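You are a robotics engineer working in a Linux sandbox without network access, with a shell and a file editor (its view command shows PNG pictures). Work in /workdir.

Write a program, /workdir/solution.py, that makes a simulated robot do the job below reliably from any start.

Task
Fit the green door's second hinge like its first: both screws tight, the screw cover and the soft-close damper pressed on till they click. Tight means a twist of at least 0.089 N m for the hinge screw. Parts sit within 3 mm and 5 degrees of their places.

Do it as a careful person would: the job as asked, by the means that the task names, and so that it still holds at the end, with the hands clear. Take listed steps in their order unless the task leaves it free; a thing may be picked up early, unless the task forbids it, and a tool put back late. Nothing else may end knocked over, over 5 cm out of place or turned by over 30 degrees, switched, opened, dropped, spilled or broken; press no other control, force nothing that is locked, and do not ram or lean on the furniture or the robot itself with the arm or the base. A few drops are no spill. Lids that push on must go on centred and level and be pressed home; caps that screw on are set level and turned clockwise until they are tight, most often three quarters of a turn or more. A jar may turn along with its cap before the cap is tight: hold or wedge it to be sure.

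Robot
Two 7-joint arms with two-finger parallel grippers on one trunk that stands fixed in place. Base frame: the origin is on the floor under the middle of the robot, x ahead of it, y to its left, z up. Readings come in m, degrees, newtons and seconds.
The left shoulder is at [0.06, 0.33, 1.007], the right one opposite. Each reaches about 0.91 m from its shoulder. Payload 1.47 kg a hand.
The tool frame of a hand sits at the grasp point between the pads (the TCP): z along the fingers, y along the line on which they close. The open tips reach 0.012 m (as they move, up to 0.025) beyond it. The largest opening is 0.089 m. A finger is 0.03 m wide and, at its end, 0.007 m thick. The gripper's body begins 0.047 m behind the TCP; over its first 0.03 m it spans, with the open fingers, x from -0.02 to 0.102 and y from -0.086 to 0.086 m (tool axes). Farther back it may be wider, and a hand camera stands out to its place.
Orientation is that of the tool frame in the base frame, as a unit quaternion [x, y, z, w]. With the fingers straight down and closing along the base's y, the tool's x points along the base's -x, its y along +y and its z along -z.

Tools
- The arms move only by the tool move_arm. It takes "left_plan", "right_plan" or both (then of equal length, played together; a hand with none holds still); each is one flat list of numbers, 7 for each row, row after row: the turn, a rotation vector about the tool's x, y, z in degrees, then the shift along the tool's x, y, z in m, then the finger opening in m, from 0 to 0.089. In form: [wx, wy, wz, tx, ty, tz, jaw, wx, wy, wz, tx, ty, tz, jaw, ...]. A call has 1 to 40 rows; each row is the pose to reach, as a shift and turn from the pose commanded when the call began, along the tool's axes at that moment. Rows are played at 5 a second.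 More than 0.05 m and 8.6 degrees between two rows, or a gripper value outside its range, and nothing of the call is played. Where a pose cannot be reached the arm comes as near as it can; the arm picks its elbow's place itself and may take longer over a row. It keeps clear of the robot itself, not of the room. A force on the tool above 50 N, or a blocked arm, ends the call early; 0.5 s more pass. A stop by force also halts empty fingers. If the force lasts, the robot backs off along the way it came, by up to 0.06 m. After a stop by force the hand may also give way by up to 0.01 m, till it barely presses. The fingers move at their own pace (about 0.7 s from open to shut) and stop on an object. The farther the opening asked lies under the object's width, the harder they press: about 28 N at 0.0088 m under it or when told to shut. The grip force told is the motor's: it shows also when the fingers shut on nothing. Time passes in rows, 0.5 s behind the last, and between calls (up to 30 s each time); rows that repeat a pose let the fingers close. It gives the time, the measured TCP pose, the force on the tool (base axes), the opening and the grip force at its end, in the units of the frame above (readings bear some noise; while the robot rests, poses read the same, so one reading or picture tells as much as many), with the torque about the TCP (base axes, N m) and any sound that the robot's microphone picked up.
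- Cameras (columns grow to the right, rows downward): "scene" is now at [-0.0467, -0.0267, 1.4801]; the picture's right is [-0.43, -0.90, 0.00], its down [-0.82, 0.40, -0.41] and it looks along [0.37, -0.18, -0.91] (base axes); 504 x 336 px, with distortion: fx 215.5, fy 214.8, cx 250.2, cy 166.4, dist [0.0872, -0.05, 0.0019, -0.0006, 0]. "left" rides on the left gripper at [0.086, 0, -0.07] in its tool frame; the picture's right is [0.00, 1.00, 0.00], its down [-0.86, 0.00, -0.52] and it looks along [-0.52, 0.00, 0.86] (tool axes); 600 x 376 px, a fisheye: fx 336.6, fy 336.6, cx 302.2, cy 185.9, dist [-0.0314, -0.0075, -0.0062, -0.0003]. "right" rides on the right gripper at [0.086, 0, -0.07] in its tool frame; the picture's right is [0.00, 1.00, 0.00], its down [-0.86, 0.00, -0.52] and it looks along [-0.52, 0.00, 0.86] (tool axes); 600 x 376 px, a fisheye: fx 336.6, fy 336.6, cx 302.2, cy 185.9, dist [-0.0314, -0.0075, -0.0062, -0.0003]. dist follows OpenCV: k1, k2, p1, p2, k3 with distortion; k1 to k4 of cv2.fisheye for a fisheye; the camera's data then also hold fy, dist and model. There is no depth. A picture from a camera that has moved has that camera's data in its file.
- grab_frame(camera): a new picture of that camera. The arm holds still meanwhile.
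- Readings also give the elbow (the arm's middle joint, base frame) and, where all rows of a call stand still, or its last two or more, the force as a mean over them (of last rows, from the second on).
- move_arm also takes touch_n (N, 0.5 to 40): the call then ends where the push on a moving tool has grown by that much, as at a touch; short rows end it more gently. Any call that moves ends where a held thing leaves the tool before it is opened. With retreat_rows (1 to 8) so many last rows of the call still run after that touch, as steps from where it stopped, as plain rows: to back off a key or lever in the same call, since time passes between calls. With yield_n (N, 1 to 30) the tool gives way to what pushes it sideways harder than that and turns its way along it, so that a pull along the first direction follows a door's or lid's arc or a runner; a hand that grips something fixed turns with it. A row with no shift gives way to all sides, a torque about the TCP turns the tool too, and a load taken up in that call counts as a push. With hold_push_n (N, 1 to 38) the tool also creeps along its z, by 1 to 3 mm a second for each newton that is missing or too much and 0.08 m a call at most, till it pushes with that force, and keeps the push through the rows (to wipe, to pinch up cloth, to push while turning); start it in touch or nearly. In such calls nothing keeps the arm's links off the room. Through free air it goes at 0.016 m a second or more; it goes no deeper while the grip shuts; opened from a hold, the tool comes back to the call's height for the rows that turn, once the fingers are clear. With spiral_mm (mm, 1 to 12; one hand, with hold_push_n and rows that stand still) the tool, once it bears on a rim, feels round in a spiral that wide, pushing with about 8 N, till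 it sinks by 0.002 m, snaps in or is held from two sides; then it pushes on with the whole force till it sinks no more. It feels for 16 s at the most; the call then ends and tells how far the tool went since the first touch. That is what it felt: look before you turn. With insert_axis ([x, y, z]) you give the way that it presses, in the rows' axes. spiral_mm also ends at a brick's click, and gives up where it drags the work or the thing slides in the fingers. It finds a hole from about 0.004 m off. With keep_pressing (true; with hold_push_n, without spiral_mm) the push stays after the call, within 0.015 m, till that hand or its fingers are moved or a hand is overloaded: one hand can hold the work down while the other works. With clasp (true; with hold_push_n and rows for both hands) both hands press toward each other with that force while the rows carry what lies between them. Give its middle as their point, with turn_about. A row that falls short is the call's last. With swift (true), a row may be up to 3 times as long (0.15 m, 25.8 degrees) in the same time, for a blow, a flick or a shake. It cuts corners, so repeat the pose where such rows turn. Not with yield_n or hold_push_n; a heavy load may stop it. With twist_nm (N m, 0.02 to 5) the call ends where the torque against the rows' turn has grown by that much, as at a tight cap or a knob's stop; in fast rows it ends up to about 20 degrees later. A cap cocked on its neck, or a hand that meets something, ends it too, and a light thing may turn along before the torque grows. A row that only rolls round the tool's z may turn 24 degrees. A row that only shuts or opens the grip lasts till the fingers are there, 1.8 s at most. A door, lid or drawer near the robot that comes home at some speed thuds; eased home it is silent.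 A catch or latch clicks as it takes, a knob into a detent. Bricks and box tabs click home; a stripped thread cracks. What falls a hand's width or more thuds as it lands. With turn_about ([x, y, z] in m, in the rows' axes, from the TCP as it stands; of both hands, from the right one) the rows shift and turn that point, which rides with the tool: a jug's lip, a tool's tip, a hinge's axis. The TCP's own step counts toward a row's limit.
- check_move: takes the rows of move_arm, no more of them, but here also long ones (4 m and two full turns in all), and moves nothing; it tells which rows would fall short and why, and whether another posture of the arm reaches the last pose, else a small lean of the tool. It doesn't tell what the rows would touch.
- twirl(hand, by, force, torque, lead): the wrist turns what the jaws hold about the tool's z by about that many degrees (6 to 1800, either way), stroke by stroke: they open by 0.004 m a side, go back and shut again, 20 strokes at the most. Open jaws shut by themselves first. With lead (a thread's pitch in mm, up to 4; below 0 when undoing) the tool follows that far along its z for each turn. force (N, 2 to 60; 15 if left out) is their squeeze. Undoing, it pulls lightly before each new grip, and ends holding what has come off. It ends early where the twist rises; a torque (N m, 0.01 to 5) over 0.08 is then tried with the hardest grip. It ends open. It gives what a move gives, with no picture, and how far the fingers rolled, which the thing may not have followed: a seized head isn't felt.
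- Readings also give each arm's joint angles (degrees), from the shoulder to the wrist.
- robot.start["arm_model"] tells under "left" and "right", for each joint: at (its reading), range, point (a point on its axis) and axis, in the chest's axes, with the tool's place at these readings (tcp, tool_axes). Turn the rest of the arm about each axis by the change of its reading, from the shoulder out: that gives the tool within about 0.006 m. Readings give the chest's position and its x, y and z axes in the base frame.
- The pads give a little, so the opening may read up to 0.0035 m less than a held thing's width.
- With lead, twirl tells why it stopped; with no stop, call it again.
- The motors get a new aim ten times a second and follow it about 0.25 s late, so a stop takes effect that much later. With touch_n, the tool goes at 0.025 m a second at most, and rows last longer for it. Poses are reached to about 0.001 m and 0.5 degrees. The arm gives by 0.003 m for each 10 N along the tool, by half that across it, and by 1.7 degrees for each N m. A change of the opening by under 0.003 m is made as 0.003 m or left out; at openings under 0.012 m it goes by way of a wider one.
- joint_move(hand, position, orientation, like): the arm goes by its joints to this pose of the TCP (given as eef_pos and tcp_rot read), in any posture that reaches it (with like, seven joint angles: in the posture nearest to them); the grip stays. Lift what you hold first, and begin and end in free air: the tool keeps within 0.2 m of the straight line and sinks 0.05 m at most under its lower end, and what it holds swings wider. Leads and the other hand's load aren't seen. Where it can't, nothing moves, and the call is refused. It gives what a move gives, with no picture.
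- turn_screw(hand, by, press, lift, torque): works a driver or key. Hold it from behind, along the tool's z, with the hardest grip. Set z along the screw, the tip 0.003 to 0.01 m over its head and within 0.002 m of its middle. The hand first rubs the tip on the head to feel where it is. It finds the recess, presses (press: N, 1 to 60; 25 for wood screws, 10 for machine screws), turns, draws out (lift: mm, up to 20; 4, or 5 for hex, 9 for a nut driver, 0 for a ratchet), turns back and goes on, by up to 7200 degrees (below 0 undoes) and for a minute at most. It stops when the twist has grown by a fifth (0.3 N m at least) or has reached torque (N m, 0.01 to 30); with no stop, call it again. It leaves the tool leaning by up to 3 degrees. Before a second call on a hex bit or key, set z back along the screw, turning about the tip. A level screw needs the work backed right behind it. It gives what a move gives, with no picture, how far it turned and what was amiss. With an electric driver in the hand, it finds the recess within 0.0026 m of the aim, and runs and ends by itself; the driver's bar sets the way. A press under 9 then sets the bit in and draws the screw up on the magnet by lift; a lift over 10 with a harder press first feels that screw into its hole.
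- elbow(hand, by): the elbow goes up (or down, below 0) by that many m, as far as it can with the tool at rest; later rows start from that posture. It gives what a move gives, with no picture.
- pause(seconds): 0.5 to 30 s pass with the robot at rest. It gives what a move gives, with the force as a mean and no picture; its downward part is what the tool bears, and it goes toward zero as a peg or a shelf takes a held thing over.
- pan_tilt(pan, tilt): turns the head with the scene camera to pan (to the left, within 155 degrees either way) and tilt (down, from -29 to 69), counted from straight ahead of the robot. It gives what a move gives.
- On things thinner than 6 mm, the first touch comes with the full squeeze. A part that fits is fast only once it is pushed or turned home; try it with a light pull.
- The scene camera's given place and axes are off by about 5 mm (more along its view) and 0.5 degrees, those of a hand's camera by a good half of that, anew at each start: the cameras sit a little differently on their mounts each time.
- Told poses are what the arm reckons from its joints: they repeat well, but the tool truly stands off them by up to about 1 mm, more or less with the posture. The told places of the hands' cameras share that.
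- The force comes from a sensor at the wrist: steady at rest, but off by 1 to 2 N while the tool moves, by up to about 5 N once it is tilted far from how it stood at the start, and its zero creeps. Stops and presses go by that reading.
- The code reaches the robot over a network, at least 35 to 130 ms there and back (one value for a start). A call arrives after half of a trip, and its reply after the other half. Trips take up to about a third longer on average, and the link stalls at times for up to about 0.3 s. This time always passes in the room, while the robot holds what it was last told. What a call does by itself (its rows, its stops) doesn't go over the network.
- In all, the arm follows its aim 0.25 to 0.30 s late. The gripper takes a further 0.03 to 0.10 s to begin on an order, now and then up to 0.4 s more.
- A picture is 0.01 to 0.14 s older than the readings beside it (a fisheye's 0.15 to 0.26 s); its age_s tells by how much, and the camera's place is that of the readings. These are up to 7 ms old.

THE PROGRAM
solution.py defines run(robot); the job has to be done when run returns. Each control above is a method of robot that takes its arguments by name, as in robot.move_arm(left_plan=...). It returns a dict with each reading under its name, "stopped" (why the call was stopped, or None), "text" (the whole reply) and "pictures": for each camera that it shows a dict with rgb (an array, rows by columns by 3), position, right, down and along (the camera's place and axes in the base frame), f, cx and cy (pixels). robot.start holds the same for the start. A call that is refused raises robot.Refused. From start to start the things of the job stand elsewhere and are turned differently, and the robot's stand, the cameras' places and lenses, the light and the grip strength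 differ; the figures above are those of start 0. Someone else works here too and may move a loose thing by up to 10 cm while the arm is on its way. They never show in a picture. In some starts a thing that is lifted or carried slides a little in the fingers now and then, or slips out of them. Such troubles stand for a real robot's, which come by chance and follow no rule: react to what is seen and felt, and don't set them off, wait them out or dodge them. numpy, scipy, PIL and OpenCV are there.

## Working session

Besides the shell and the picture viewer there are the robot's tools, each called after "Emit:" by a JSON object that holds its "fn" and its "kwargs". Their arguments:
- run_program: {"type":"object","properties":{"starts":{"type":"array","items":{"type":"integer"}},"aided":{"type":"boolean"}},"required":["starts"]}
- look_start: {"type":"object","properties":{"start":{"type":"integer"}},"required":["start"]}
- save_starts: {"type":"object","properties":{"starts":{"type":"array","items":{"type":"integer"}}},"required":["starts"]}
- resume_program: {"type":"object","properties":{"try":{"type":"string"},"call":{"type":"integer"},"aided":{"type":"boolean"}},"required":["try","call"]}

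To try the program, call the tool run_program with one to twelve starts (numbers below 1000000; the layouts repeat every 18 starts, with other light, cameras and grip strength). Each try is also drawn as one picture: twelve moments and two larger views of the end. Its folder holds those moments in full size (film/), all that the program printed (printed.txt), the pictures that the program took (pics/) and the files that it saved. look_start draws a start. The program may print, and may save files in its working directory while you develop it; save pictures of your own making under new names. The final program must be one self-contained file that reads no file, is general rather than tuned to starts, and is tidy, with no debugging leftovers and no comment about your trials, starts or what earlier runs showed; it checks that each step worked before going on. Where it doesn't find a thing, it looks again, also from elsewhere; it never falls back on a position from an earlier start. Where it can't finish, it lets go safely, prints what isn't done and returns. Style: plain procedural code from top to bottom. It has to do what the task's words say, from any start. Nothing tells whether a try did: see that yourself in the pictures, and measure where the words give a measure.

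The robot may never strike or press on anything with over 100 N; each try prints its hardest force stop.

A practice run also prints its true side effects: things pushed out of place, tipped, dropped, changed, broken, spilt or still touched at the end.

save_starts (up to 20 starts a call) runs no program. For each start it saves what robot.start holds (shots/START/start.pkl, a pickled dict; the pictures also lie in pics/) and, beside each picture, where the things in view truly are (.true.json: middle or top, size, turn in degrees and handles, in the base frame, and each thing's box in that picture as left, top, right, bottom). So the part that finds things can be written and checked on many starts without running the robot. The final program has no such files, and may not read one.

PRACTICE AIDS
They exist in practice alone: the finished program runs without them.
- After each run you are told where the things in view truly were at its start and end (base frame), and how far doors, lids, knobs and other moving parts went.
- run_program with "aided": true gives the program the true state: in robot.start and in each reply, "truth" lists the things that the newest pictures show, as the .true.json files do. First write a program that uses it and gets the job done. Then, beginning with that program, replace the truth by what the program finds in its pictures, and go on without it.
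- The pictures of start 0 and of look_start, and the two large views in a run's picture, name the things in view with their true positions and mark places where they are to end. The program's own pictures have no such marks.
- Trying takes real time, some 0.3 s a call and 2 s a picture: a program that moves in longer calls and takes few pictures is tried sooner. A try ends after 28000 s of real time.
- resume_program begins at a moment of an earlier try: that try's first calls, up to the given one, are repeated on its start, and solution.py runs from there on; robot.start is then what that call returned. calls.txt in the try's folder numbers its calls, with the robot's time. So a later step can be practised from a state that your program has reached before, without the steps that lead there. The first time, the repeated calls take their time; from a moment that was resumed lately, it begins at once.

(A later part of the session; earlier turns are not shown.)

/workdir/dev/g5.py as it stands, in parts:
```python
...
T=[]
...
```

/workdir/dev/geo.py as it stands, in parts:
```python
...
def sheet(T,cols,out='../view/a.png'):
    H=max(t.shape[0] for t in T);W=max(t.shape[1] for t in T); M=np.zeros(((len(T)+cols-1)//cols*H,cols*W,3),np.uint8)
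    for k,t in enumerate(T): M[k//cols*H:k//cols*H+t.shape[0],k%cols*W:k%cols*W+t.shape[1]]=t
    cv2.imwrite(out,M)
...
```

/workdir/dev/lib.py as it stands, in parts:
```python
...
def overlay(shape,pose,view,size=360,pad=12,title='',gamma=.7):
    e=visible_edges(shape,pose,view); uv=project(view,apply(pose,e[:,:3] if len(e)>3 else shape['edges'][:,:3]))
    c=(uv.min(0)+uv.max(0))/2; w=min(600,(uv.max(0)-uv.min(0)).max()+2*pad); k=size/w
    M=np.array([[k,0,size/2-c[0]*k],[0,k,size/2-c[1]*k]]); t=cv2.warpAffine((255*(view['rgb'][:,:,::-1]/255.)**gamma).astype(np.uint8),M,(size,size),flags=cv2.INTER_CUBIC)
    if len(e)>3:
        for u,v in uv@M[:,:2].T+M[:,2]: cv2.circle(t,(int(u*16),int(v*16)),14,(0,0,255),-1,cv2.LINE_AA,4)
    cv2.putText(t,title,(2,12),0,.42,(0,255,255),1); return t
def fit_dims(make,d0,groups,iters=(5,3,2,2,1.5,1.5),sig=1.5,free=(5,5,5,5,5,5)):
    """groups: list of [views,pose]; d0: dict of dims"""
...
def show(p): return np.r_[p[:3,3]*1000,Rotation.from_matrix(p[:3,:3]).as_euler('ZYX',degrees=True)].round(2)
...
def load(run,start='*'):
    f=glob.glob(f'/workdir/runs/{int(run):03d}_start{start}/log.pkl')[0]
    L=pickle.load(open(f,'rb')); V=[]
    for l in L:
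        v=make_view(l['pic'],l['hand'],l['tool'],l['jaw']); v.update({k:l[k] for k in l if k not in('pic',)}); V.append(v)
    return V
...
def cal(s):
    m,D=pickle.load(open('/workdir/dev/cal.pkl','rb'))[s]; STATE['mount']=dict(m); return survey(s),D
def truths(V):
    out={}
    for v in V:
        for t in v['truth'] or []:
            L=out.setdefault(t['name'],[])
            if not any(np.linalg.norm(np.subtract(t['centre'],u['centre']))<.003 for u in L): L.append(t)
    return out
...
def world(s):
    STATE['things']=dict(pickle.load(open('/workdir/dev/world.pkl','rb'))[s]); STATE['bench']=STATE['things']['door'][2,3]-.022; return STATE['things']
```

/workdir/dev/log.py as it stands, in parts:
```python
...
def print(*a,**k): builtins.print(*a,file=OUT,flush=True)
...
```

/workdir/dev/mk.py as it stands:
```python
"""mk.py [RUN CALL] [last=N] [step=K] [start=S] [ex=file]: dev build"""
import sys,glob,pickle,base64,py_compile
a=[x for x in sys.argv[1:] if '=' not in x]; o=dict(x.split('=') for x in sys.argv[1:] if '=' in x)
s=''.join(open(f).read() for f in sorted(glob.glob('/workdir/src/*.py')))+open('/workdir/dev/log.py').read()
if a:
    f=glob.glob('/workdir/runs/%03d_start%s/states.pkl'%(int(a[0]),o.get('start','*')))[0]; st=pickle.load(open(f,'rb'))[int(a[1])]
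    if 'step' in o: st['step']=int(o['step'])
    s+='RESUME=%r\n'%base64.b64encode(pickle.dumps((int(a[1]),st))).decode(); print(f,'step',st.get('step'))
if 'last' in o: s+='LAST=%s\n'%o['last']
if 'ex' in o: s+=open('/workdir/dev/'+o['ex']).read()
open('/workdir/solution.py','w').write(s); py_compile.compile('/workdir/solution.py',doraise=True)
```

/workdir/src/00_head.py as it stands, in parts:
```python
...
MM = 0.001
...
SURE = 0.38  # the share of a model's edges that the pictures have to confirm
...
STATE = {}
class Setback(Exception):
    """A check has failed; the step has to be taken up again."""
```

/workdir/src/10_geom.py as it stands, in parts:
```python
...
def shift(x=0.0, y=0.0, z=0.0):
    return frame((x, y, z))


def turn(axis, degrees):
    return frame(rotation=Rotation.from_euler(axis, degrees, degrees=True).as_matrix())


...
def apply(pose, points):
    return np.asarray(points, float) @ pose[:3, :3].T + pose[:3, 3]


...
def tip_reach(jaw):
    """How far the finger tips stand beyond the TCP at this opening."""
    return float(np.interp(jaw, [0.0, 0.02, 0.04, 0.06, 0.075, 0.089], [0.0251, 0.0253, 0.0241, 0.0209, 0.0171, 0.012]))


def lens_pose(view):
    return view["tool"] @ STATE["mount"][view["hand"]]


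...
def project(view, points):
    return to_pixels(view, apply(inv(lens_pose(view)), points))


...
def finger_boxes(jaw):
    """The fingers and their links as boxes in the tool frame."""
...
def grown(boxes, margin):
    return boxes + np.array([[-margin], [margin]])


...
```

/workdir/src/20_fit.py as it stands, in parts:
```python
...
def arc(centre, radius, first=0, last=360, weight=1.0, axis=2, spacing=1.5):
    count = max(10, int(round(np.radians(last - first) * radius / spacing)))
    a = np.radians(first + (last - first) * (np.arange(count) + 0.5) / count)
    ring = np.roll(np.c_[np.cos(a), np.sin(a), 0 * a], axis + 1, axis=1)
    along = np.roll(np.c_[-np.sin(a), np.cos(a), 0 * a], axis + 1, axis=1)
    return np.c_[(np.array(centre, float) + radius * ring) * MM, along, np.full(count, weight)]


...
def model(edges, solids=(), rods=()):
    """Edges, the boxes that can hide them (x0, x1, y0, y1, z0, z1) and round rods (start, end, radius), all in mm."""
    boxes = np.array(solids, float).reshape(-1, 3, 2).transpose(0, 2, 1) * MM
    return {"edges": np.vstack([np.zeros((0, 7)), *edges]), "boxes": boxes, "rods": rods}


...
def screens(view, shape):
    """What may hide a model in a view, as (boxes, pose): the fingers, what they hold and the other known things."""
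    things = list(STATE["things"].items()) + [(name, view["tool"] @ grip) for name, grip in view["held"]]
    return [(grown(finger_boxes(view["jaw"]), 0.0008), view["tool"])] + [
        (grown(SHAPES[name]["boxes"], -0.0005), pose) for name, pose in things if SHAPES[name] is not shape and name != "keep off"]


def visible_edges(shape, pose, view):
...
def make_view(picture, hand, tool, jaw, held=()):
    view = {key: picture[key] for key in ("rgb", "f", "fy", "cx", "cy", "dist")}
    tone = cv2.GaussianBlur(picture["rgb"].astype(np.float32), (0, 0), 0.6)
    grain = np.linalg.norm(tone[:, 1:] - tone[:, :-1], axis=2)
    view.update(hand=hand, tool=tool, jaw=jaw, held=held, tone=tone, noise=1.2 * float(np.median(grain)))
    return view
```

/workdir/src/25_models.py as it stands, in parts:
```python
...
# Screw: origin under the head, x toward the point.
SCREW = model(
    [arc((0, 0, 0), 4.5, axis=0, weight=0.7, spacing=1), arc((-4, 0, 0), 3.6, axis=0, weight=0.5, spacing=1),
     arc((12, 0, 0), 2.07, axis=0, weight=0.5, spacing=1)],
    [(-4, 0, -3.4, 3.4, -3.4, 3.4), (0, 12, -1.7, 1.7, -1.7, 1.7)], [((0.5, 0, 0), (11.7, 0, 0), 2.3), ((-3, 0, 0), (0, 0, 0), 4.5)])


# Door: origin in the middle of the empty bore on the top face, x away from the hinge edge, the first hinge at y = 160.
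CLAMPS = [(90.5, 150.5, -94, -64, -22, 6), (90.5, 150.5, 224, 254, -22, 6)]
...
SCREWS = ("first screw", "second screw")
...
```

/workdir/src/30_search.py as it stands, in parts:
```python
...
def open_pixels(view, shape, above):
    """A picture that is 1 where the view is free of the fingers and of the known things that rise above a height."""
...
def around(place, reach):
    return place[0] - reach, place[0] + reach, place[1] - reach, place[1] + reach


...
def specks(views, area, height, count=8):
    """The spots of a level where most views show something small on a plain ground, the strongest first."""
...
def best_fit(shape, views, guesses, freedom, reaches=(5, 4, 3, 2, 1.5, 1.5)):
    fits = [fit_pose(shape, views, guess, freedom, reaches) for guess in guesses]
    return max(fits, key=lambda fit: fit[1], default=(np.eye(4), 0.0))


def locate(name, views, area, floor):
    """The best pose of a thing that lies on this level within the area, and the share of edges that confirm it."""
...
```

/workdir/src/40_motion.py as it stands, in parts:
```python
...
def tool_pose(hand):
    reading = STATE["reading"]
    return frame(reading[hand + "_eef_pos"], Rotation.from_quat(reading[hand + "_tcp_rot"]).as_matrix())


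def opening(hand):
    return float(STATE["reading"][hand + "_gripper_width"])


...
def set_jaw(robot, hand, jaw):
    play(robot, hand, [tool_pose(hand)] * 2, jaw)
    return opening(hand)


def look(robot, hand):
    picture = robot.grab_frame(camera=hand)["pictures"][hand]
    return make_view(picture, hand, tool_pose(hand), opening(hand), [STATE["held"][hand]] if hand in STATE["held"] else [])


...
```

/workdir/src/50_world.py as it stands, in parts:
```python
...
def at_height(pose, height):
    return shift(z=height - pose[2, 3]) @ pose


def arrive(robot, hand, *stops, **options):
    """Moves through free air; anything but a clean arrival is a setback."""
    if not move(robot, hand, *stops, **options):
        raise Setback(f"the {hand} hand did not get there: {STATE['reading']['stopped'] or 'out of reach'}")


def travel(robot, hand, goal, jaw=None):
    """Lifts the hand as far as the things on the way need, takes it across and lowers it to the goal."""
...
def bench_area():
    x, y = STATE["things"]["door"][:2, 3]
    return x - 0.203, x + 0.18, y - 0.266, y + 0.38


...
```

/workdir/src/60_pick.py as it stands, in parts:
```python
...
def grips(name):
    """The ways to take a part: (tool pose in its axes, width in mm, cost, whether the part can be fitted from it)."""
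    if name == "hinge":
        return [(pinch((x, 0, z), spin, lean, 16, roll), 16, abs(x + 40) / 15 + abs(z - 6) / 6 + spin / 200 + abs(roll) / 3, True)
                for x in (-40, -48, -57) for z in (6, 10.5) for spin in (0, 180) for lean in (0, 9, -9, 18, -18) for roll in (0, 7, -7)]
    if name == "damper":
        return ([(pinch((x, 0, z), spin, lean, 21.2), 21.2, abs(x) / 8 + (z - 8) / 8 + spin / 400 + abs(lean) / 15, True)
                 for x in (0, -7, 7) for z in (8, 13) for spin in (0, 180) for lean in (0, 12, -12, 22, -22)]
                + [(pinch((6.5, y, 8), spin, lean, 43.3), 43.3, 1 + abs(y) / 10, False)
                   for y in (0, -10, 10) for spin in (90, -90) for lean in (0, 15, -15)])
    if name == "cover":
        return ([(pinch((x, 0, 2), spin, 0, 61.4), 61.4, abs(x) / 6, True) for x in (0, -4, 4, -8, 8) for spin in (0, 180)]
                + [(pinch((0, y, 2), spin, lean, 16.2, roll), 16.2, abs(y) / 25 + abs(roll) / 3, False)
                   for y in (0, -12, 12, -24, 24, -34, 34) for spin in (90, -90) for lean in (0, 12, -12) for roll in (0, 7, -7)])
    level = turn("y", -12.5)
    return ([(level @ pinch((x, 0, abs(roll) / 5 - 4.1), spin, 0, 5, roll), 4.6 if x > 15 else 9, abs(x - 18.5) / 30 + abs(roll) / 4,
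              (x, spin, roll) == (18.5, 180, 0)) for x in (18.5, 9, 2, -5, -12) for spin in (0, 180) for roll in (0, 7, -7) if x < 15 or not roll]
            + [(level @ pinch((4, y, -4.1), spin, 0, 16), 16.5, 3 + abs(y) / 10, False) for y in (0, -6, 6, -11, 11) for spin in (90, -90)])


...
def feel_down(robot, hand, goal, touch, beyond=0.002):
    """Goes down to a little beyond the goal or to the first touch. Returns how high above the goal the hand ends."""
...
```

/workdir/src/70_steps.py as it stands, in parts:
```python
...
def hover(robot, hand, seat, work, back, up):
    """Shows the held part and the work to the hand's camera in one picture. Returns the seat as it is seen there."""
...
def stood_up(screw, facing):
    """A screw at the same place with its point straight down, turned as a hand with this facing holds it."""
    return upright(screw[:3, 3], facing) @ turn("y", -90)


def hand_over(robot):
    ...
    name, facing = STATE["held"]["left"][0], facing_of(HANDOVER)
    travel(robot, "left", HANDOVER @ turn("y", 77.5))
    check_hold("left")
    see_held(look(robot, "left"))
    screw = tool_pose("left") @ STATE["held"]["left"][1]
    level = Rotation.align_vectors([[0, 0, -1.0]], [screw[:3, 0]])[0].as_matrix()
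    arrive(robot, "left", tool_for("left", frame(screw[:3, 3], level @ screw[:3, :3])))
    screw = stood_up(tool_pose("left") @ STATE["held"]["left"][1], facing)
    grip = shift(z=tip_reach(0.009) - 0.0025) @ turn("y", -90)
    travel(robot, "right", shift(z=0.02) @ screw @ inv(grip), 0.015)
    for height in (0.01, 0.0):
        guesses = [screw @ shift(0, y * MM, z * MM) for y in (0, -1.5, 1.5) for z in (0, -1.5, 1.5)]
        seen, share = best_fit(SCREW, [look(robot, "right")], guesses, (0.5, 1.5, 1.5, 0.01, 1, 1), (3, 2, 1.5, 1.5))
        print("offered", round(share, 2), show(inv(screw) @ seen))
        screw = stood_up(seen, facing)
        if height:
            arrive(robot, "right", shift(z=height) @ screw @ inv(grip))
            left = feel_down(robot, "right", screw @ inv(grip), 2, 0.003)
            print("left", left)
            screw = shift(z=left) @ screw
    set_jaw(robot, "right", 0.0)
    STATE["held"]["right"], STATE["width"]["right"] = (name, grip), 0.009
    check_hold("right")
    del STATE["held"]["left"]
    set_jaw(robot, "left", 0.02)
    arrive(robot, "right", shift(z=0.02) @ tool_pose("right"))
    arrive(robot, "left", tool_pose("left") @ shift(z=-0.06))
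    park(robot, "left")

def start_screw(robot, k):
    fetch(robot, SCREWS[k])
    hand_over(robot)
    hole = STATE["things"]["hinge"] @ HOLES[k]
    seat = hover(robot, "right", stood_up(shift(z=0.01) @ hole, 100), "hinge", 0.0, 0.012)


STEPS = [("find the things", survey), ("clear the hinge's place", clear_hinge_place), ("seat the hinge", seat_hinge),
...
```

View /workdir/view/a.png

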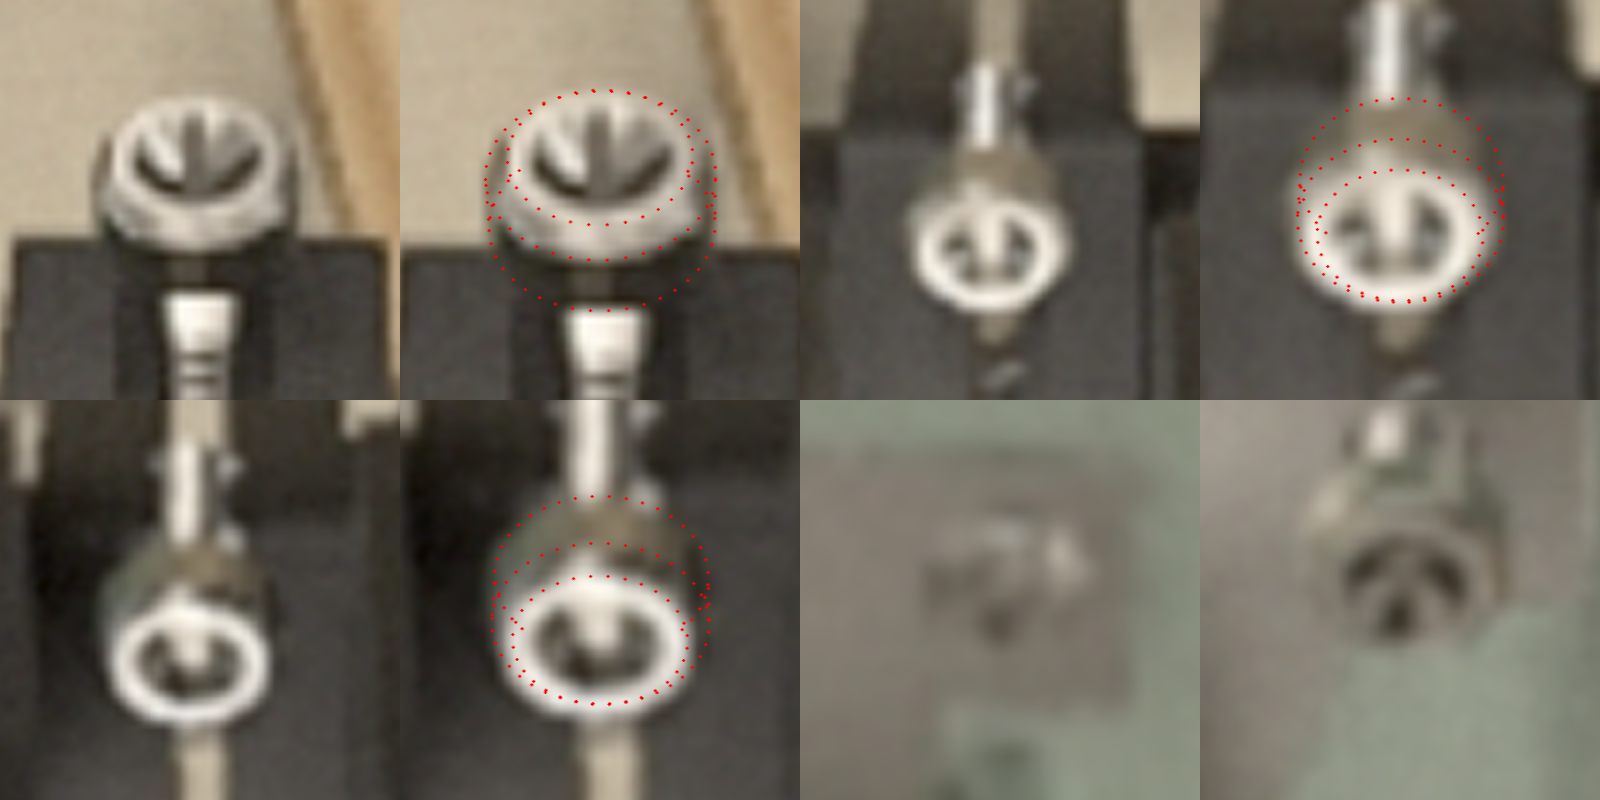

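```bash
cd /workdir/dev; cat > q1.py <<'E'
from lib import *
V=load(25,0); out=[]
def mk(rt,rr,hs,rs,ht): return model([arc((-ht,0,0),rt,axis=0,spacing=.7),arc((-ht,0,0),rr,axis=0,spacing=.7),arc((0,0,0),rs,axis=0,spacing=.7,weight=.7)],[(-ht+.1,0,-3.0,3.0,-3.0,3.0),(-2,0,-4.4,4.4,-1.5,1.5),(-2,0,-1.5,1.5,-4.4,4.4)],[((-hs,0,0),(0,0,0),rs)])
d=dict(rt=3.75,rr=2.7,hs=2.5,rs=4.5,ht=4.)
G=[]
for i in(2,3,4):
    v=V[i]; STATE.update(v['state']); p=v['tools']['left']@STATE['held']['left'][1]; STATE['things']={}; v['held']=[]
    q,s=best_fit(mk(**d),[v],[p@shift(0,y*MM,z*MM) for y in(0,1,-1) for z in (0,1,-1)],(.5,1.5,1.5,.01,1,1),(2,1.5,1,1)); print(s,show(p),show(q)); G.append([[v],q])
H=fit_dims(mk,d,G,iters=(1.5,1,1),sig=.3,free=(.3,1,1,.01,.5,.5))
for (v,),q in G: out.append(overlay(H,q,v,400,10)); print(show(q))
sheet(out,4)
E
python3 q1.py
```

```text
0.6785892728261662 [ 335.67    6.65  883.05  -51.87   89.85 -131.77] [ 335.95    7.72  882.99  -33.55   89.84 -113.44]
0.5651083809110453 [335.96   7.03 882.62 168.98  89.84  89.07] [ 336.45    7.37  882.66 -179.74   89.81  100.35]
0.7031204847642258 [335.96   7.03 882.72 168.98  89.84  89.07] [336.5    7.64 882.7  156.79  89.78  76.87]
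{'rt': 3.87, 'rr': 2.53, 'hs': 2.5, 'rs': 4.38, 'ht': 3.95} med 0.23080864085484054
[335.82   7.74 882.91  -6.41  89.84 -86.31]
[336.65   7.51 882.69 170.39  89.83  90.48]
[336.57   7.73 882.74 142.49  89.7   62.58]
```

View /workdir/view/a.png

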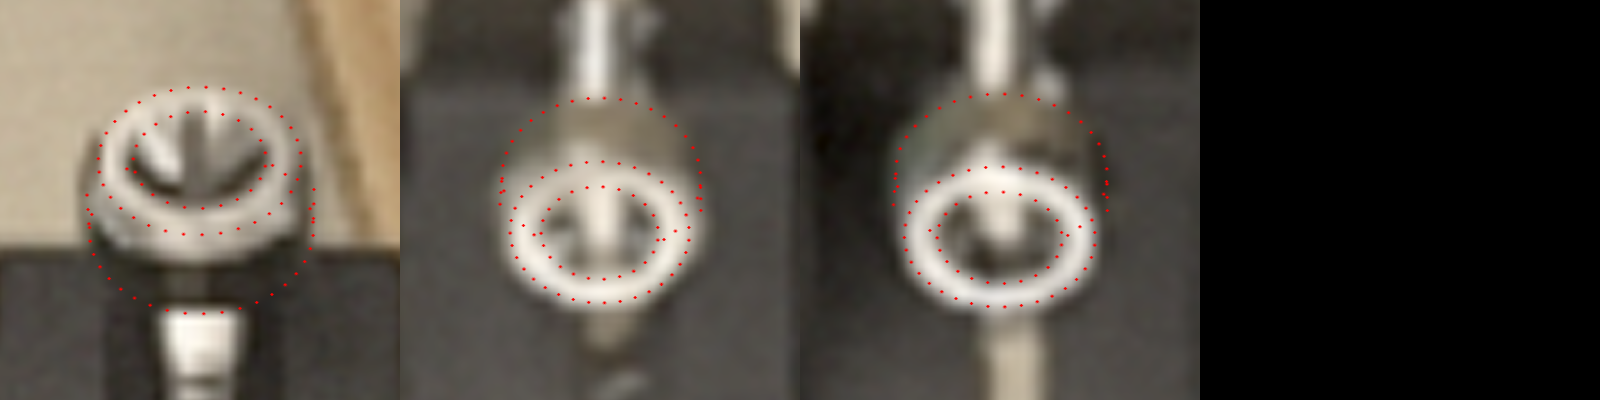

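```bash
cd /workdir; python3 - <<'E'
p='/workdir/src/25_models.py'; s=open(p).read()
a=s.index('SCREW = model('); b=s.index('# Door: origin')
s=s[:a]+'''SCREW = model(
    [arc((x, 0, 0), radius, axis=0, weight=weight, spacing=1) for x, radius, weight in
     ((0, 4.45, 0.7), (-4, 3.75, 0.7), (-4, 2.55, 0.45), (12, 2.07, 0.5))],
    [(-4.1, 0, -3.1, 3.1, -3.1, 3.1), (-2.3, 0, -4.4, 4.4, -1.6, 1.6), (-2.3, 0, -1.6, 1.6, -4.4, 4.4), (0, 12, -1.7, 1.7, -1.7, 1.7)],
    [((0.5, 0, 0), (11.7, 0, 0), 2.3), ((-2.6, 0, 0), (0, 0, 0), 4.45)])

'''+s[b:]
open(p,'w').write(s)
p='/workdir/src/60_pick.py'; s=open(p).read()
s=s.replace("abs(x - 18.5) / 30","abs(x - 21) / 30").replace("== (18.5, 180, 0)) for x in (18.5, 9,","== (21, 180, 0)) for x in (21, 9,")
open(p,'w').write(s)
p='/workdir/src/20_fit.py'; s=open(p).read()
s=s.replace('''    return [(grown(finger_boxes(view["jaw"]), 0.0008), view["tool"])] + [''','''    return [(grown(finger_boxes(view["jaw"]), 0.0008), view["tool"])] + view["screens"] + [''')
s=s.replace("held=held, tone=tone,","held=held, screens=[], tone=tone,")
open(p,'w').write(s)
p='/workdir/src/70_steps.py'; s=open(p).read()
a=s.index('    grip = shift(z=tip_reach(0.009)'); b=s.index('    set_jaw(robot, "right", 0.0)')
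s=s[:a]+'''    grip = shift(z=tip_reach(0.009) - 0.0015) @ turn("y", -90)
    travel(robot, "right", shift(z=0.02) @ screw @ inv(grip), 0.015)
    view = look(robot, "right")
    view["screens"] = [(finger_boxes(opening("left")), tool_pose("left"))]
    guesses = [screw @ shift(0, y * MM, z * MM) for y in (0, -1.5, 1.5) for z in (0, -1.5, 1.5)]
    seen, share = best_fit(SCREW, [view], guesses, (0.5, 1.5, 1.5, 0.01, 1, 1), (3, 2, 1.5, 1))
    print("offered", round(share, 2), show(inv(screw) @ seen))
    if share < SURE:
        raise Setback("the offered screw is not to be seen")
    goal = stood_up(seen, facing) @ inv(grip)
    arrive(robot, "right", shift(z=0.008) @ goal)
    left = feel_down(robot, "right", goal, 2, 0.004)
    print("left", left)
    arrive(robot, "right", at_height(goal, tool_pose("right")[2, 3] + 0.0015))
'''+s[b:]
s=s.replace('''    seat = hover(robot, "right", stood_up(shift(z=0.01) @ hole, 100), "hinge", 0.0, 0.012)
''','''    seat = hover(robot, "right", stood_up(shift(z=0.01) @ hole, 100), "hinge", 0.0, 0.012)
    print(show(seat), show(STATE["held"]["right"][1]), T(robot, "hinge screw"))
''')
open(p,'w').write(s)
E
cat dev/g5.py; python3 dev/mk.py 24 72
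```

```text
from lib import *
import time
T=[]
for s in range(18):
    V,D=cal(s); t=truths(V); z=D[2,3]-.022; things=world(s); things['k']=(KEEP_OFF,D)
    area=(D[0,3]-.22,D[0,3]+.08,D[1,3]-.28,D[1,3]+.38); t0=time.time()
    c=specks(V,area,z+.003,list(things.values()),5)
    o=[]
    for p,sc in c:
        k=search(SCREW,[shift(z=z+.0041)@turn('y',12.5)],V,(p[0]-.014,p[0]+.014,p[1]-.014,p[1]+.014),.0007,things=list(things.values()),turns=range(0,360,15),count=1)
        P,sh=fit_pose(SCREW,V,k[0][0],(2,2,.3,.1,.5,10),(2,1.5,1.5)) if k else (0,0)
        o.append('%.2f/%.2f%s'%(sc,sh,'*' if min(np.linalg.norm(p-u['centre']) for u in t['hinge screw'])<.008 else str(((p-D[:3,3])[:2]*1000).round())))
    print(s,' '.join(o),'%.1f'%(time.time()-t0))
/workdir/runs/024_start0/states.pkl step 3
```

Emit:
{"fn": "resume_program", "kwargs": {"try": "024_start0", "call": 72, "aided": true}}

```text
start 0: the program ran to its end; ended at 355 s after 43 calls; force stops 0; side effects: none; picture: runs/026_start0/film.png
truly, at the start (base frame, m): loose cup hinge middle [0.297, -0.238, 0.752], turned -15.0 degrees; hinge screw middle [0.351, -0.068, 0.743], turned -113.0 degrees; hinge screw middle [0.357, -0.134, 0.743], turned -34.0 degrees; hinge screw cover middle [0.274, -0.059, 0.745], turned 12.0 degrees; soft-close damper middle [0.282, 0.062, 0.751], turned 137.0 degrees; electric cross screwdriver middle [0.469, -0.235, 0.899], turned -91.0 degrees; way bar (green end pushed in: it drives in; red: o middle [0.464, -0.235, 0.848], slid to 0.005 (shut -0.005, open 0.005); electric cross screwdriver shaft middle [0.47, -0.235, 0.795], turned to 0.0 degrees (shut 0.0, open 360.0); tool block middle [0.47, -0.235, 0.775], turned -91.0 degrees; hinge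 leaflet middle [0.709, -0.015, 0.873], turned -90.0 degrees; handover label middle [0.433, 0.335, 0.8], turned -90.0 degrees; label feeder middle [0.473, 0.335, 0.77], turned -90.0 degrees
truly, at the end (base frame, m): loose cup hinge middle [0.388, -0.055, 0.767], turned -90.0 degrees; hinge screw middle [0.297, 0.153, 0.743], turned 7.0 degrees; hinge screw cover middle [0.274, -0.059, 0.745], turned 12.0 degrees; soft-close damper middle [0.282, 0.062, 0.751], turned 137.0 degrees; handover label middle [0.433, 0.335, 0.8], turned -90.0 degrees; label feeder middle [0.473, 0.335, 0.77], turned -90.0 degrees; handover box right inner wall middle [0.357, 0.432, 0.741], turned to -0.0 degrees (shut 90.0, open 0.0); handover box right wall top middle [0.357, 0.464, 0.741], turned to -0.0 degrees (shut 90.0, open 0.0); handover box right outer wall middle [0.357, 0.497, 0.741], turned to -0.0 degrees (shut 90.0, open 0.0); hinge leaflet middle [0.709, -0.015, 0.873], turned -90.0 degrees; handover box right back ear middle [0.437, 0.508, 0.741], turned to 0.0 degrees (shut 90.0, open 0.0); handover box right front ear middle [0.277, 0.508, 0.741], turned to -0.0 degrees (shut 90.0, open 0.0); handover box right lid wing middle [0.518, 0.517, 0.741], turned to 0.0 degrees (shut 90.0, open 0.0); way bar (green end pushed in: it drives in; red: o middle [0.464, -0.235, 0.848], slid to 0.005 (shut -0.005, open 0.005); electric cross screwdriver middle [0.469, -0.235, 0.899], turned -91.0 degrees; electric cross screwdriver shaft middle [0.47, -0.235, 0.795], turned to 0.0 degrees (shut 0.0, open 360.0)
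truly, parts that move: way bar (green end pushed in: it drives in; red: o slides from -5 (shut) to 5 (open) mm: 5 at the start, 5 to 5 on the way, 5 at the end; electric cross screwdriver shaft turns from 0 (shut) to 360 (open) degrees: 0 at the start, 0 to 0 on the way, 0 at the end; handover box right front ear turns from 90 (shut) to 0 (open) degrees: -0 at the start, -0 to -0 on the way, -0 at the end; handover box front wall turns from 90 (shut) to 0 (open) degrees: 0 at the start, 0 to 0 on the way, 0 at the end; handover box right outer wall turns from 90 (shut) to 0 (open) degrees: -0 at the start, -0 to -0 on the way, -0 at the end; handover box right wall top turns from 90 (shut) to 0 (open) degrees: -0 at the start, -0 to -0 on the way, -0 at the end; handover box right inner wall turns from 90 (shut) to 0 (open) degrees: -0 at the start, -0 to -0 on the way, -0 at the end; handover box right back ear turns from 90 (shut) to 0 (open) degrees: 0 at the start, 0 to 0 on the way, 0 at the end
== step 3 start the first screw at call 72
itle,robot.n)); return step(robot)
                                                                                                       ~~~~^^^^^^^
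  File "solution.py", line 1141, in <lambda>
    ("start the first screw", lambda robot: start_screw(robot, 0))]
                                            ~~~~~~~~~~~^^^^^^^^^^
  File "solution.py", line 1133, in start_screw
    fetch(robot, SCREWS[k])
    ~~~~~^^^^^^^^^^^^^^^^^^
  File "solution.py", line 998, in fetch
    choice = take(robot, name)
  File "solution.py", line 943, in take
    choice = approach(robot, name)
  File "solution.py", line 912, in approach
    before, choice = choice, choose_grip(name, choice)
                             ~~~~~~~~~~~^^^^^^^^^^^^^^
  File "solution.py", line 888, in choose_grip
    raise Setback(f"there is no room to take the {name}")
<run_path>.Setback: there is no room to take the first screw

== end at call 115 t 354.7
```

```bash
cd /workdir; cut -c1-200 runs/026_start0/trace.txt
```

```text
STEP start the first screw
== step 3 start the first screw at call 72
#73 t201 r  p[ 250.1 -519.7 1100.6] f-45 tilt0.3 F[0.2 0.3 0.3] T[-0.03  0.   -0.02] jaw28.4 g0 
#74 t210 l  p[ 372.6 -129.7  839.4] f-164 tilt0.7 F[ 0.2 -0.2  0.1] T[ 0.03  0.03 -0.02] jaw12.8 g0 
#75 pic 0 left 
first screw seen 0.58 [ 353.03 -134.88  743.56   12.99   12.51    0.21]
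#76 t212 l  p[ 361.5 -132.9  794.6] f-167 tilt0.6 F[0. 0. 0.] T[ 0.   -0.01 -0.01] jaw18.0 g0 
#77 pic 1 left 
first screw seen 0.37 [ 351.93 -134.57  743.65   11.72   12.5    -0.06]
#78 t221 l  p[ 250.1  521.5 1098.2] f45 tilt0.3 F[ 0.  -0.4  0.2] T[ 0.05 -0.01 -0.01] jaw18.0 g0 
#79 t229 r  p[ 305.  -185.   919.6] f155 tilt0.3 F[0.1 0.  0.4] T[ 0.02  0.   -0.01] jaw88.7 g0 
#80 pic 2 right 
#81 t231 r  p[303.9  45.3 920.1] f180 tilt0.1 F[0.1 0.1 0.2] T[ 0.   -0.01 -0.02] jaw88.7 g0 
#82 pic 3 right 
#83 t239 r  p[ 250.8 -519.6 1100. ] f-45 tilt0.4 F[0.3 0.2 0.2] T[-0.01  0.02 -0.01] jaw88.7 g0 
#84 t248 l  p[ 306.6 -114.1  917.8] f-180 tilt0.2 F[-0.1 -0.1  0.2] T[ 0.   -0.01 -0.01] jaw88.7 g0 
#85 pic 4 left 
#86 t249 l  p[ 306.6 -114.   919.9] f-180 tilt0.2 F[-0.1 -0.1  0. ] T[ 0.01 -0.02 -0.02] jaw88.7 g0 
#87 t252 l  p[304.2 144.4 920.2] f-165 tilt0.1 F[ 0.  -0.2  0.2] T[ 0.03  0.   -0.01] jaw88.7 g0 
#88 pic 5 left 
#89 t262 l  p[372.3 139.5 863.3] f-98 tilt7.5 F[0.  0.  0.1] T[0.01 0.   0.  ] jaw18.4 g0 
#90 pic 6 left 
first screw seen 0.26 [383.51 142.69 743.52  77.45  12.42  -1.42]
#91 t268 l  p[ 250.1  520.6 1098.7] f45 tilt0.4 F[-0.1 -0.2  0.1] T[ 0.02 -0.01 -0.02] jaw18.4 g0 
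#92 t276 r  p[ 305.  -184.8  920.7] f155 tilt0.3 F[0.6 0.2 0.1] T[-0.03  0.07  0.  ] jaw88.7 g0 
#93 pic 7 right 
#94 t278 r  p[304.6  46.  919.7] f180 tilt0.1 F[0.3 0.2 0.4] T[-0.01  0.   -0.01] jaw88.7 g0 
#95 pic 8 right 
#96 t286 r  p[ 251.1 -520.4 1100.8] f-45 tilt0.0 F[0.4 0.4 0.2] T[-0.05  0.05  0.  ] jaw88.7 g0 
#97 t295 l  p[ 303.1 -114.1  917.9] f180 tilt0.2 F[-0.1 -0.3  0.2] T[ 0.04 -0.01 -0.02] jaw88.7 g0 
#98 pic 9 left 
#99 t296 l  p[ 303.3 -114.2  919.5] f180 tilt0.2 F[-0.1 -0.1  0.1] T[ 0.01 -0.01 -0.02] jaw88.7 g0 
#100 t299 l  p[303.7 145.3 920.5] f-165 tilt0.2 F[ 0.1 -0.2  0.1] T[ 0.02  0.02 -0.02] jaw88.7 g0 
#101 pic 10 left 
#102 t309 l  p[375.8 -15.1 861.5] f-95 tilt2.3 F[ 0.  -0.3  0.2] T[ 0.04  0.   -0.01] jaw12.4 g0 
#103 pic 11 left 
first screw seen 0.27 [383.31 -26.79 743.81  96.15  12.51   0.03]
#104 t315 l  p[ 249.   521.  1097.3] f45 tilt0.2 F[-0.1 -0.2  0.2] T[ 0.03 -0.01 -0.01] jaw12.4 g0 
#105 t323 r  p[ 304.1 -185.   919.7] f155 tilt0.2 F[0.4 0.2 0.3] T[-0.01  0.03 -0.01] jaw88.7 g0 
#106 pic 12 right 
#107 t325 r  p[305.2  45.4 920.3] f-180 tilt0.3 F[0.3 0.1 0.1] T[0.   0.04 0.  ] jaw88.7 g0 
#108 pic 13 right 
#109 t333 r  p[ 248.7 -520.3 1099.9] f-45 tilt0.3 F[0.8 0.2 0.3] T[-0.01  0.1   0.  ] jaw88.7 g0 
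#110 t342 l  p[ 303.6 -114.5  921. ] f-180 tilt0.2 F[-0.1 -0.2  0.2] T[ 0.03 -0.01 -0.01] jaw88.4 g0 
#111 pic 14 left 
#112 t344 l  p[306.2 145.4 919.1] f-165 tilt0.2 F[-0.1 -0.3  0.3] T[ 0.04 -0.01 -0.02] jaw88.4 g0 
#113 pic 15 left 
#114 t355 l  p[373.4 160.4 861.7] f-84 tilt0.1 F[ 0.  -0.2  0.1] T[ 0.02  0.   -0.01] jaw14.0 g0 
#115 pic 16 left 
first screw seen 0.4 [389.98 175.58 743.74 -88.25  12.38   1.67]
itle,robot.n)); return step(robot)
                                                                                                       ~~~~^^^^^^^
  File "solution.py", line 1141, in <lambda>
    ("start the first screw", lambda robot: start_screw(robot, 0))]
                                            ~~~~~~~~~~~^^^^^^^^^^
  File "solution.py", line 1133, in start_screw
    fetch(robot, SCREWS[k])
    ~~~~~^^^^^^^^^^^^^^^^^^
  File "solution.py", line 998, in fetch
    choice = take(robot, name)
  File "solution.py", line 943, in take
    choice = approach(robot, name)
  File "solution.py", line 912, in approach
    before, choice = choice, choose_grip(name, choice)
                             ~~~~~~~~~~~^^^^^^^^^^^^^^
  File "solution.py", line 888, in choose_grip
    raise Setback(f"there is no room to take the {name}")
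<run_path>.Setback: there is no room to take the first screw

== end at call 115 t 354.7
```

```bash
cd /workdir/dev; cat > q2.py <<'E'
from lib import *
import time
def stands_out(views, pose):
    """How much more the pictures differ from the plain ground within a lying screw's outline than round it."""
    rims = [apply(pose, np.vstack([arc((x, 0, 0), radius, axis=0)[:, :3] for x in ends])) for ends, radius in (((-3.5, 0), 4.2), ((0, 12), 2.1))]
    marks = []
    for view in views:
        free, body = open_pixels(view, SCREW, pose[2, 3] - 0.002) > 0, np.zeros(view["rgb"].shape[:2], np.uint8)
        for rim in rims:
            cv2.fillConvexPoly(body, cv2.convexHull(project(view, rim).round().astype(np.int32)), 1)
        away = cv2.distanceTransform(1 - body, cv2.DIST_L2, 3) * np.linalg.norm(lens_pose(view)[:3, 3] - pose[:3, 3]) / view["f"]
        inner, ring = view["tone"][free & (body > 0)], view["tone"][free & (away > 0.0015) & (away < 0.006)]
        if len(inner) > max(10, 0.5 * body.sum()) and len(ring) > len(inner):
            ground = np.median(ring, 0)
            odd = [np.minimum(np.linalg.norm(pixels - ground, axis=1) / (np.linalg.norm(ground) + 25) / 0.25, 1).mean() for pixels in (inner, ring)]
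            marks.append(odd[0] - odd[1])
    return float(np.median(marks)) if marks else 0.0
def test(V,tr,tag):
    z=STATE['bench']; o=[]
    for fl in (z,z+.022):
      for spot in specks(V,bench_area(),fl+.003)[:6 if fl==z else 2]:
        pose,sh=locate(SCREWS[0],V,around(spot,.015),fl)
        ok=min(np.linalg.norm(apply(pose,(.004,0,0))-u) for u in tr)<.003
        if sh>.2: o.append('%s%.2f/%.2f'%('*' if ok else '^' if fl>z else '',sh,stands_out(V,pose)))
    print(tag,' '.join(o),flush=True)
if __name__=='__main__':
    V=load(26,0)
    for i in(0,1,6,11,16):
        v=V[i]; STATE.update(v['state']); p0=STATE['things']['first screw']; pose,sh=locate(SCREWS[0],[v],around(p0[:3,3],.03),STATE['bench']); print(i,sh,stands_out([v],pose))
    for a in(2,7,12):
        W=[V[i] for i in ((2,3,4,5) if a==2 else (7,8,9,10) if a==7 else (12,13,14,15))]; STATE.update(W[0]['state']); test(W,[np.array([.357,-.134,.743])],'r26')
    for s in range(0,18):
        V,D=cal(s); t=truths(V); th=world(s); [th.pop(n) for n in SCREWS]
        test(V,[u['centre'] for u in t['hinge screw']],s)
E
python3 q2.py
```

```text
0 0.5750690556273241 0.6129487156867981
1 0.3677152982571374 0.42516687512397766
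6 0.261786067897874 0.26291343569755554
11 0.26784422916943373 0.4993291199207306
16 0.40099145885732806 0.0
r26 *0.64/0.59 0.23/0.00 0.21/0.46 0.24/0.00 0.33/-0.22 ^0.35/0.36 ^0.37/0.12
r26 *0.63/0.64 0.21/0.53 0.21/0.00 0.22/0.47 0.31/-0.27 0.24/-0.15 ^0.39/0.29 ^0.34/0.28
r26 0.23/0.46 *0.60/0.63 0.20/0.48 0.35/-0.15 0.24/0.00 0.25/0.51 ^0.35/0.30 ^0.44/0.11
0 0.32/0.11 *0.60/0.64 0.21/-0.12 0.32/0.32 *0.62/0.60 0.32/0.00 ^0.30/0.00 ^0.32/0.00
1 *0.53/0.59 0.26/0.34 *0.46/0.35 0.22/0.57 0.34/0.00 0.32/0.00 ^0.36/0.07 ^0.29/0.10
2 0.25/0.53 *0.57/0.60 *0.54/0.51 0.33/0.00 0.23/0.48 0.27/0.23 ^0.31/0.23 ^0.35/0.05
3 *0.53/0.66 *0.55/0.52 0.22/-0.12 0.31/0.35 0.26/-0.27 ^0.32/0.16 ^0.28/0.13
4 *0.61/0.66 *0.62/0.66 0.28/-0.31 0.27/-0.19 ^0.25/0.10 ^0.33/0.18
5 *0.54/0.63 *0.46/0.44 0.25/0.00 0.32/0.53 ^0.25/0.14 ^0.21/0.32
6 *0.54/0.57 *0.56/0.62 0.27/0.00 ^0.28/0.17 ^0.32/0.15
7 0.30/0.26 *0.55/0.59 *0.53/0.49 0.26/0.31 0.21/-0.34 0.33/0.14 ^0.29/0.24 ^0.29/0.02
8 *0.55/0.61 *0.54/0.58 0.35/0.00 0.23/0.39 0.23/-0.25 ^0.30/-0.10 ^0.31/0.03
9 *0.52/0.57 *0.54/0.30 0.22/0.34 ^0.34/0.20 ^0.30/0.20
10 0.24/0.56 *0.63/0.68 *0.59/0.67 0.32/0.00 0.34/0.66 0.28/0.08 ^0.33/0.03 ^0.35/0.13
11 *0.61/0.56 *0.60/0.59 0.29/0.00 0.30/0.51 0.30/0.00 0.30/0.00 ^0.34/0.21 ^0.34/0.25
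12 *0.49/0.67 *0.54/0.64 0.21/0.58 0.26/0.31 0.26/0.33 0.28/0.29 ^0.25/0.24 ^0.45/0.09
13 *0.62/0.61 *0.52/0.58 0.28/0.00 ^0.32/-0.04 ^0.34/0.22
14 0.34/0.00 *0.55/0.51 *0.53/0.50 0.25/0.53 0.28/-0.34 ^0.39/0.14 ^0.30/0.05
15 *0.66/0.58 *0.61/0.65 0.26/0.44 0.26/0.65 0.21/0.58 0.29/0.08 ^0.43/0.00 ^0.28/0.20
16 *0.61/0.57 *0.54/0.53 0.22/0.54 0.21/0.37 0.25/-0.16 ^0.33/0.13 ^0.32/0.33
17 *0.59/0.63 *0.60/0.55 0.26/0.58 0.30/0.00 0.23/0.33 ^0.37/0.21 ^0.30/0.22
```

```bash
cd /workdir/dev; cat > q3.py <<'E'
from q2 import *
out=[]
V=load(26,0)
for i in(1,6,11,16):
    v=V[i]; STATE.update(v['state']); p0=STATE['things']['first screw']; pose,sh=locate(SCREWS[0],[v],around(p0[:3,3],.03),STATE['bench']); out.append(overlay(SCREW,pose,v,200,30,'%d %.2f'%(i,sh)))
for s in (1,2,5,9,10,11,15,17):
    V,D=cal(s); t=truths(V); th=world(s); [th.pop(n) for n in SCREWS]; z=STATE['bench']
    for spot in specks(V,bench_area(),z+.003)[:6]:
        pose,sh=locate(SCREWS[0],V,around(spot,.015),z); so=stands_out(V,pose)
        ok=min(np.linalg.norm(apply(pose,(.004,0,0))-u['centre']) for u in t['hinge screw'])<.003
        if (not ok and so>.45) or (ok and so<.45):
            print(s,ok,round(sh,2),round(so,2),show(inv(D)@pose)[:4])
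            W=sorted(V,key=lambda v:-len(visible_edges(SCREW,pose,v))/np.linalg.norm(lens_pose(v)[:3,3]-pose[:3,3]))[:2]
            out+=[overlay(SCREW,pose,v,200,20,'%d %s %.2f'%(s,ok,sh)) for v in W]
sheet(out,8)
E
python3 q3.py
```

```text
1 True 0.46 0.35 [-154.89  -83.65  -17.89  147.  ]
1 False 0.22 0.57 [-130.13 -112.05  -17.96   -7.36]
2 False 0.25 0.53 [-162.11 -175.68  -17.57  -92.9 ]
2 False 0.23 0.48 [-162.14 -186.96  -17.39   94.53]
5 True 0.46 0.44 [-173.38  227.02  -18.17 -151.32]
5 False 0.32 0.53 [-113.76  210.39  -17.66 -170.01]
9 True 0.54 0.3 [-84.2  121.82 -17.79  78.81]
10 False 0.24 0.56 [-118.83 -112.91  -17.72 -172.71]
10 False 0.34 0.66 [-95.35  34.56 -17.81 158.77]
11 False 0.3 0.51 [-47.08 263.63 -18.05  22.64]
15 False 0.26 0.65 [-130.85 -111.52  -17.86  -12.16]
15 False 0.21 0.58 [-177.58    0.39  -18.08  -21.33]
17 False 0.26 0.58 [-39.11 178.26 -17.8  173.86]
```

View /workdir/view/a.png

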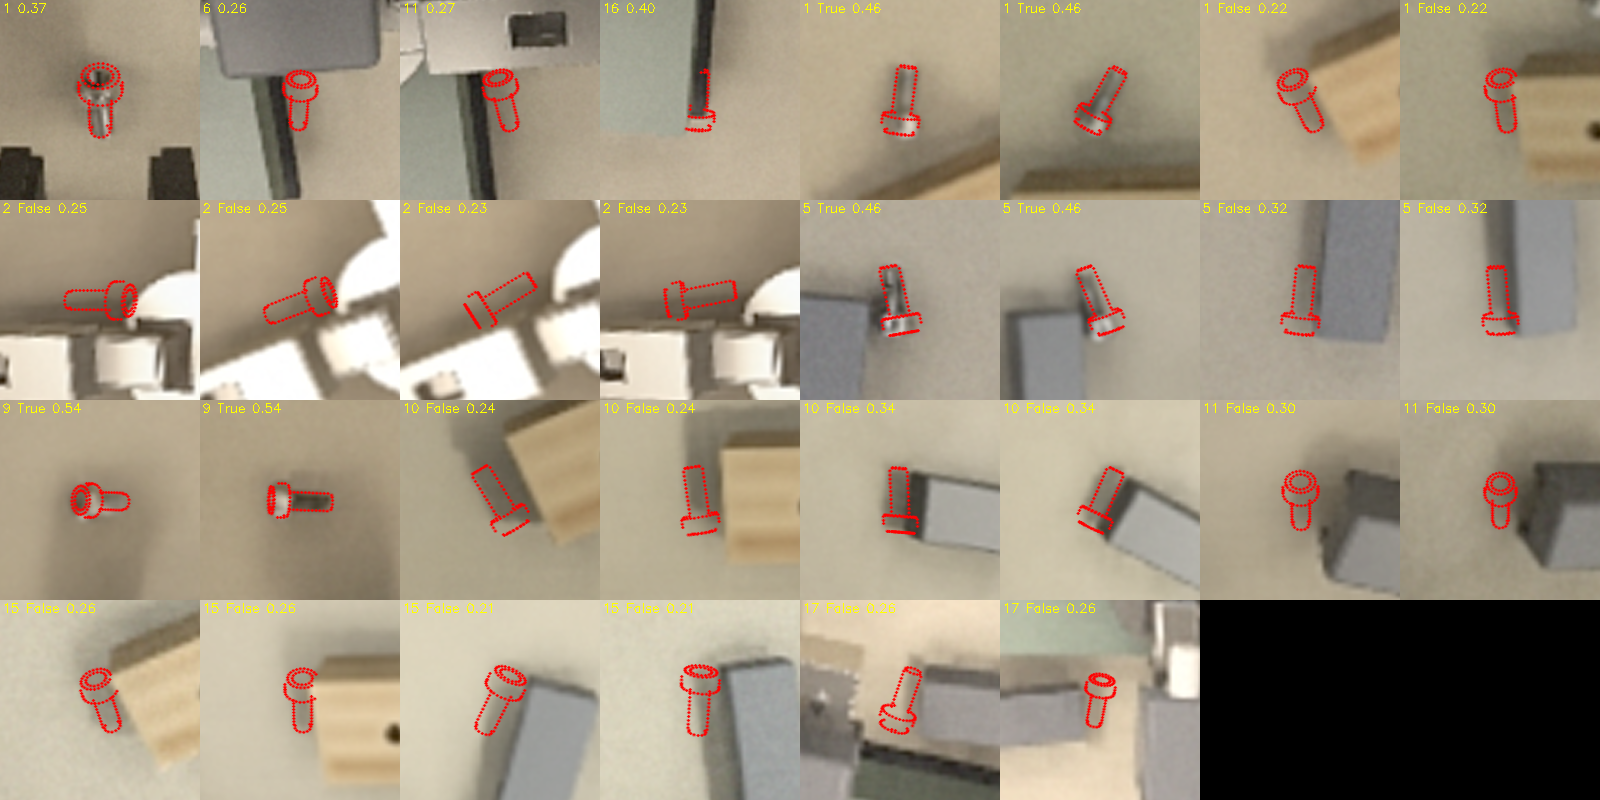

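```bash
cd /workdir/dev; python3 - <<'E'
s=open('q2.py').read()
a=s.index('        away = '); b=s.index('    return float(np.median')
s=s[:a]+'''        fineness = view["f"] * MM / np.linalg.norm(lens_pose(view)[:3, 3] - pose[:3, 3])
        away = cv2.distanceTransform(1 - body, cv2.DIST_L2, 3) / fineness
        inner, ring = free & (body > 0), free & (away > 3) & (away < 7)
        if inner.sum() > max(10, 0.6 * body.sum()) and ring.sum() > 0.5 * inner.sum():
            smooth = cv2.GaussianBlur(view["tone"], (0, 0), 1.5 * fineness)
            busy = np.minimum(np.linalg.norm(view["tone"] - smooth, axis=2) / (np.linalg.norm(smooth, axis=2) + 25) / 0.15, 1)
            marks.append(busy[inner].mean() - busy[ring].mean())
'''+s[b:]
open('q2.py','w').write(s)
E
python3 q2.py
```

```text
0 0.5750690556273241 0.6365312933921814
1 0.3677152982571374 0.5662429332733154
6 0.261786067897874 0.0
11 0.26784422916943373 0.05907728523015976
16 0.40099145885732806 0.0
r26 *0.64/0.52 0.23/0.00 0.21/0.05 0.24/0.00 0.33/0.06 ^0.35/0.35 ^0.37/0.53
r26 *0.63/0.55 0.21/0.04 0.21/0.06 0.22/0.04 0.31/0.00 0.24/0.02 ^0.39/0.34 ^0.34/0.28
r26 0.23/0.00 *0.60/0.55 0.20/0.07 0.35/0.07 0.24/0.00 0.25/0.03 ^0.35/0.44 ^0.44/0.58
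0 0.32/0.07 *0.60/0.46 0.21/0.08 0.32/0.02 *0.62/0.50 0.32/0.00 ^0.30/0.00 ^0.32/0.00
1 *0.53/0.37 0.26/0.05 *0.46/0.35 0.22/0.06 0.34/0.00 0.32/0.00 ^0.36/0.24 ^0.29/0.18
2 0.25/0.11 *0.57/0.45 *0.54/0.44 0.33/0.00 0.23/0.07 0.27/0.19 ^0.31/0.17 ^0.35/0.46
3 *0.53/0.44 *0.55/0.36 0.22/0.05 0.31/0.05 0.26/0.03 ^0.32/0.51 ^0.28/0.18
4 *0.61/0.51 *0.62/0.52 0.28/0.03 0.27/0.00 ^0.25/0.09 ^0.33/0.48
5 *0.54/0.42 *0.46/0.38 0.25/0.00 0.32/0.08 ^0.25/0.24 ^0.21/0.00
6 *0.54/0.35 *0.56/0.50 0.27/0.00 ^0.28/0.13 ^0.32/0.16
7 0.30/0.11 *0.55/0.37 *0.53/0.40 0.26/0.00 0.21/0.01 0.33/0.08 ^0.29/0.25 ^0.29/0.19
8 *0.55/0.36 *0.54/0.38 0.35/0.00 0.23/0.05 0.23/0.04 ^0.30/-0.06 ^0.31/0.28
9 *0.52/0.39 *0.54/0.44 0.22/0.01 ^0.34/0.09 ^0.30/0.41
10 0.24/0.18 *0.63/0.53 *0.59/0.50 0.32/0.00 0.34/0.26 0.28/0.13 ^0.33/0.18 ^0.35/0.41
11 *0.61/0.48 *0.60/0.46 0.29/0.00 0.30/0.05 0.30/0.00 0.30/0.00 ^0.34/0.54 ^0.34/0.27
12 *0.49/0.27 *0.54/0.37 0.21/0.09 0.26/0.03 0.26/0.05 0.28/0.01 ^0.25/0.24 ^0.45/0.24
13 *0.62/0.53 *0.52/0.41 0.28/0.00 ^0.32/0.33 ^0.34/0.26
14 0.34/0.00 *0.55/0.46 *0.53/0.44 0.25/0.03 0.28/0.05 ^0.39/0.27 ^0.30/0.17
15 *0.66/0.47 *0.61/0.45 0.26/0.15 0.26/0.07 0.21/0.11 0.29/0.11 ^0.43/0.00 ^0.28/0.39
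16 *0.61/0.41 *0.54/0.36 0.22/0.00 0.21/0.08 0.25/0.04 ^0.33/0.22 ^0.32/0.32
17 *0.59/0.45 *0.60/0.44 0.26/0.08 0.30/0.00 0.23/0.05 ^0.37/0.15 ^0.30/0.43
```

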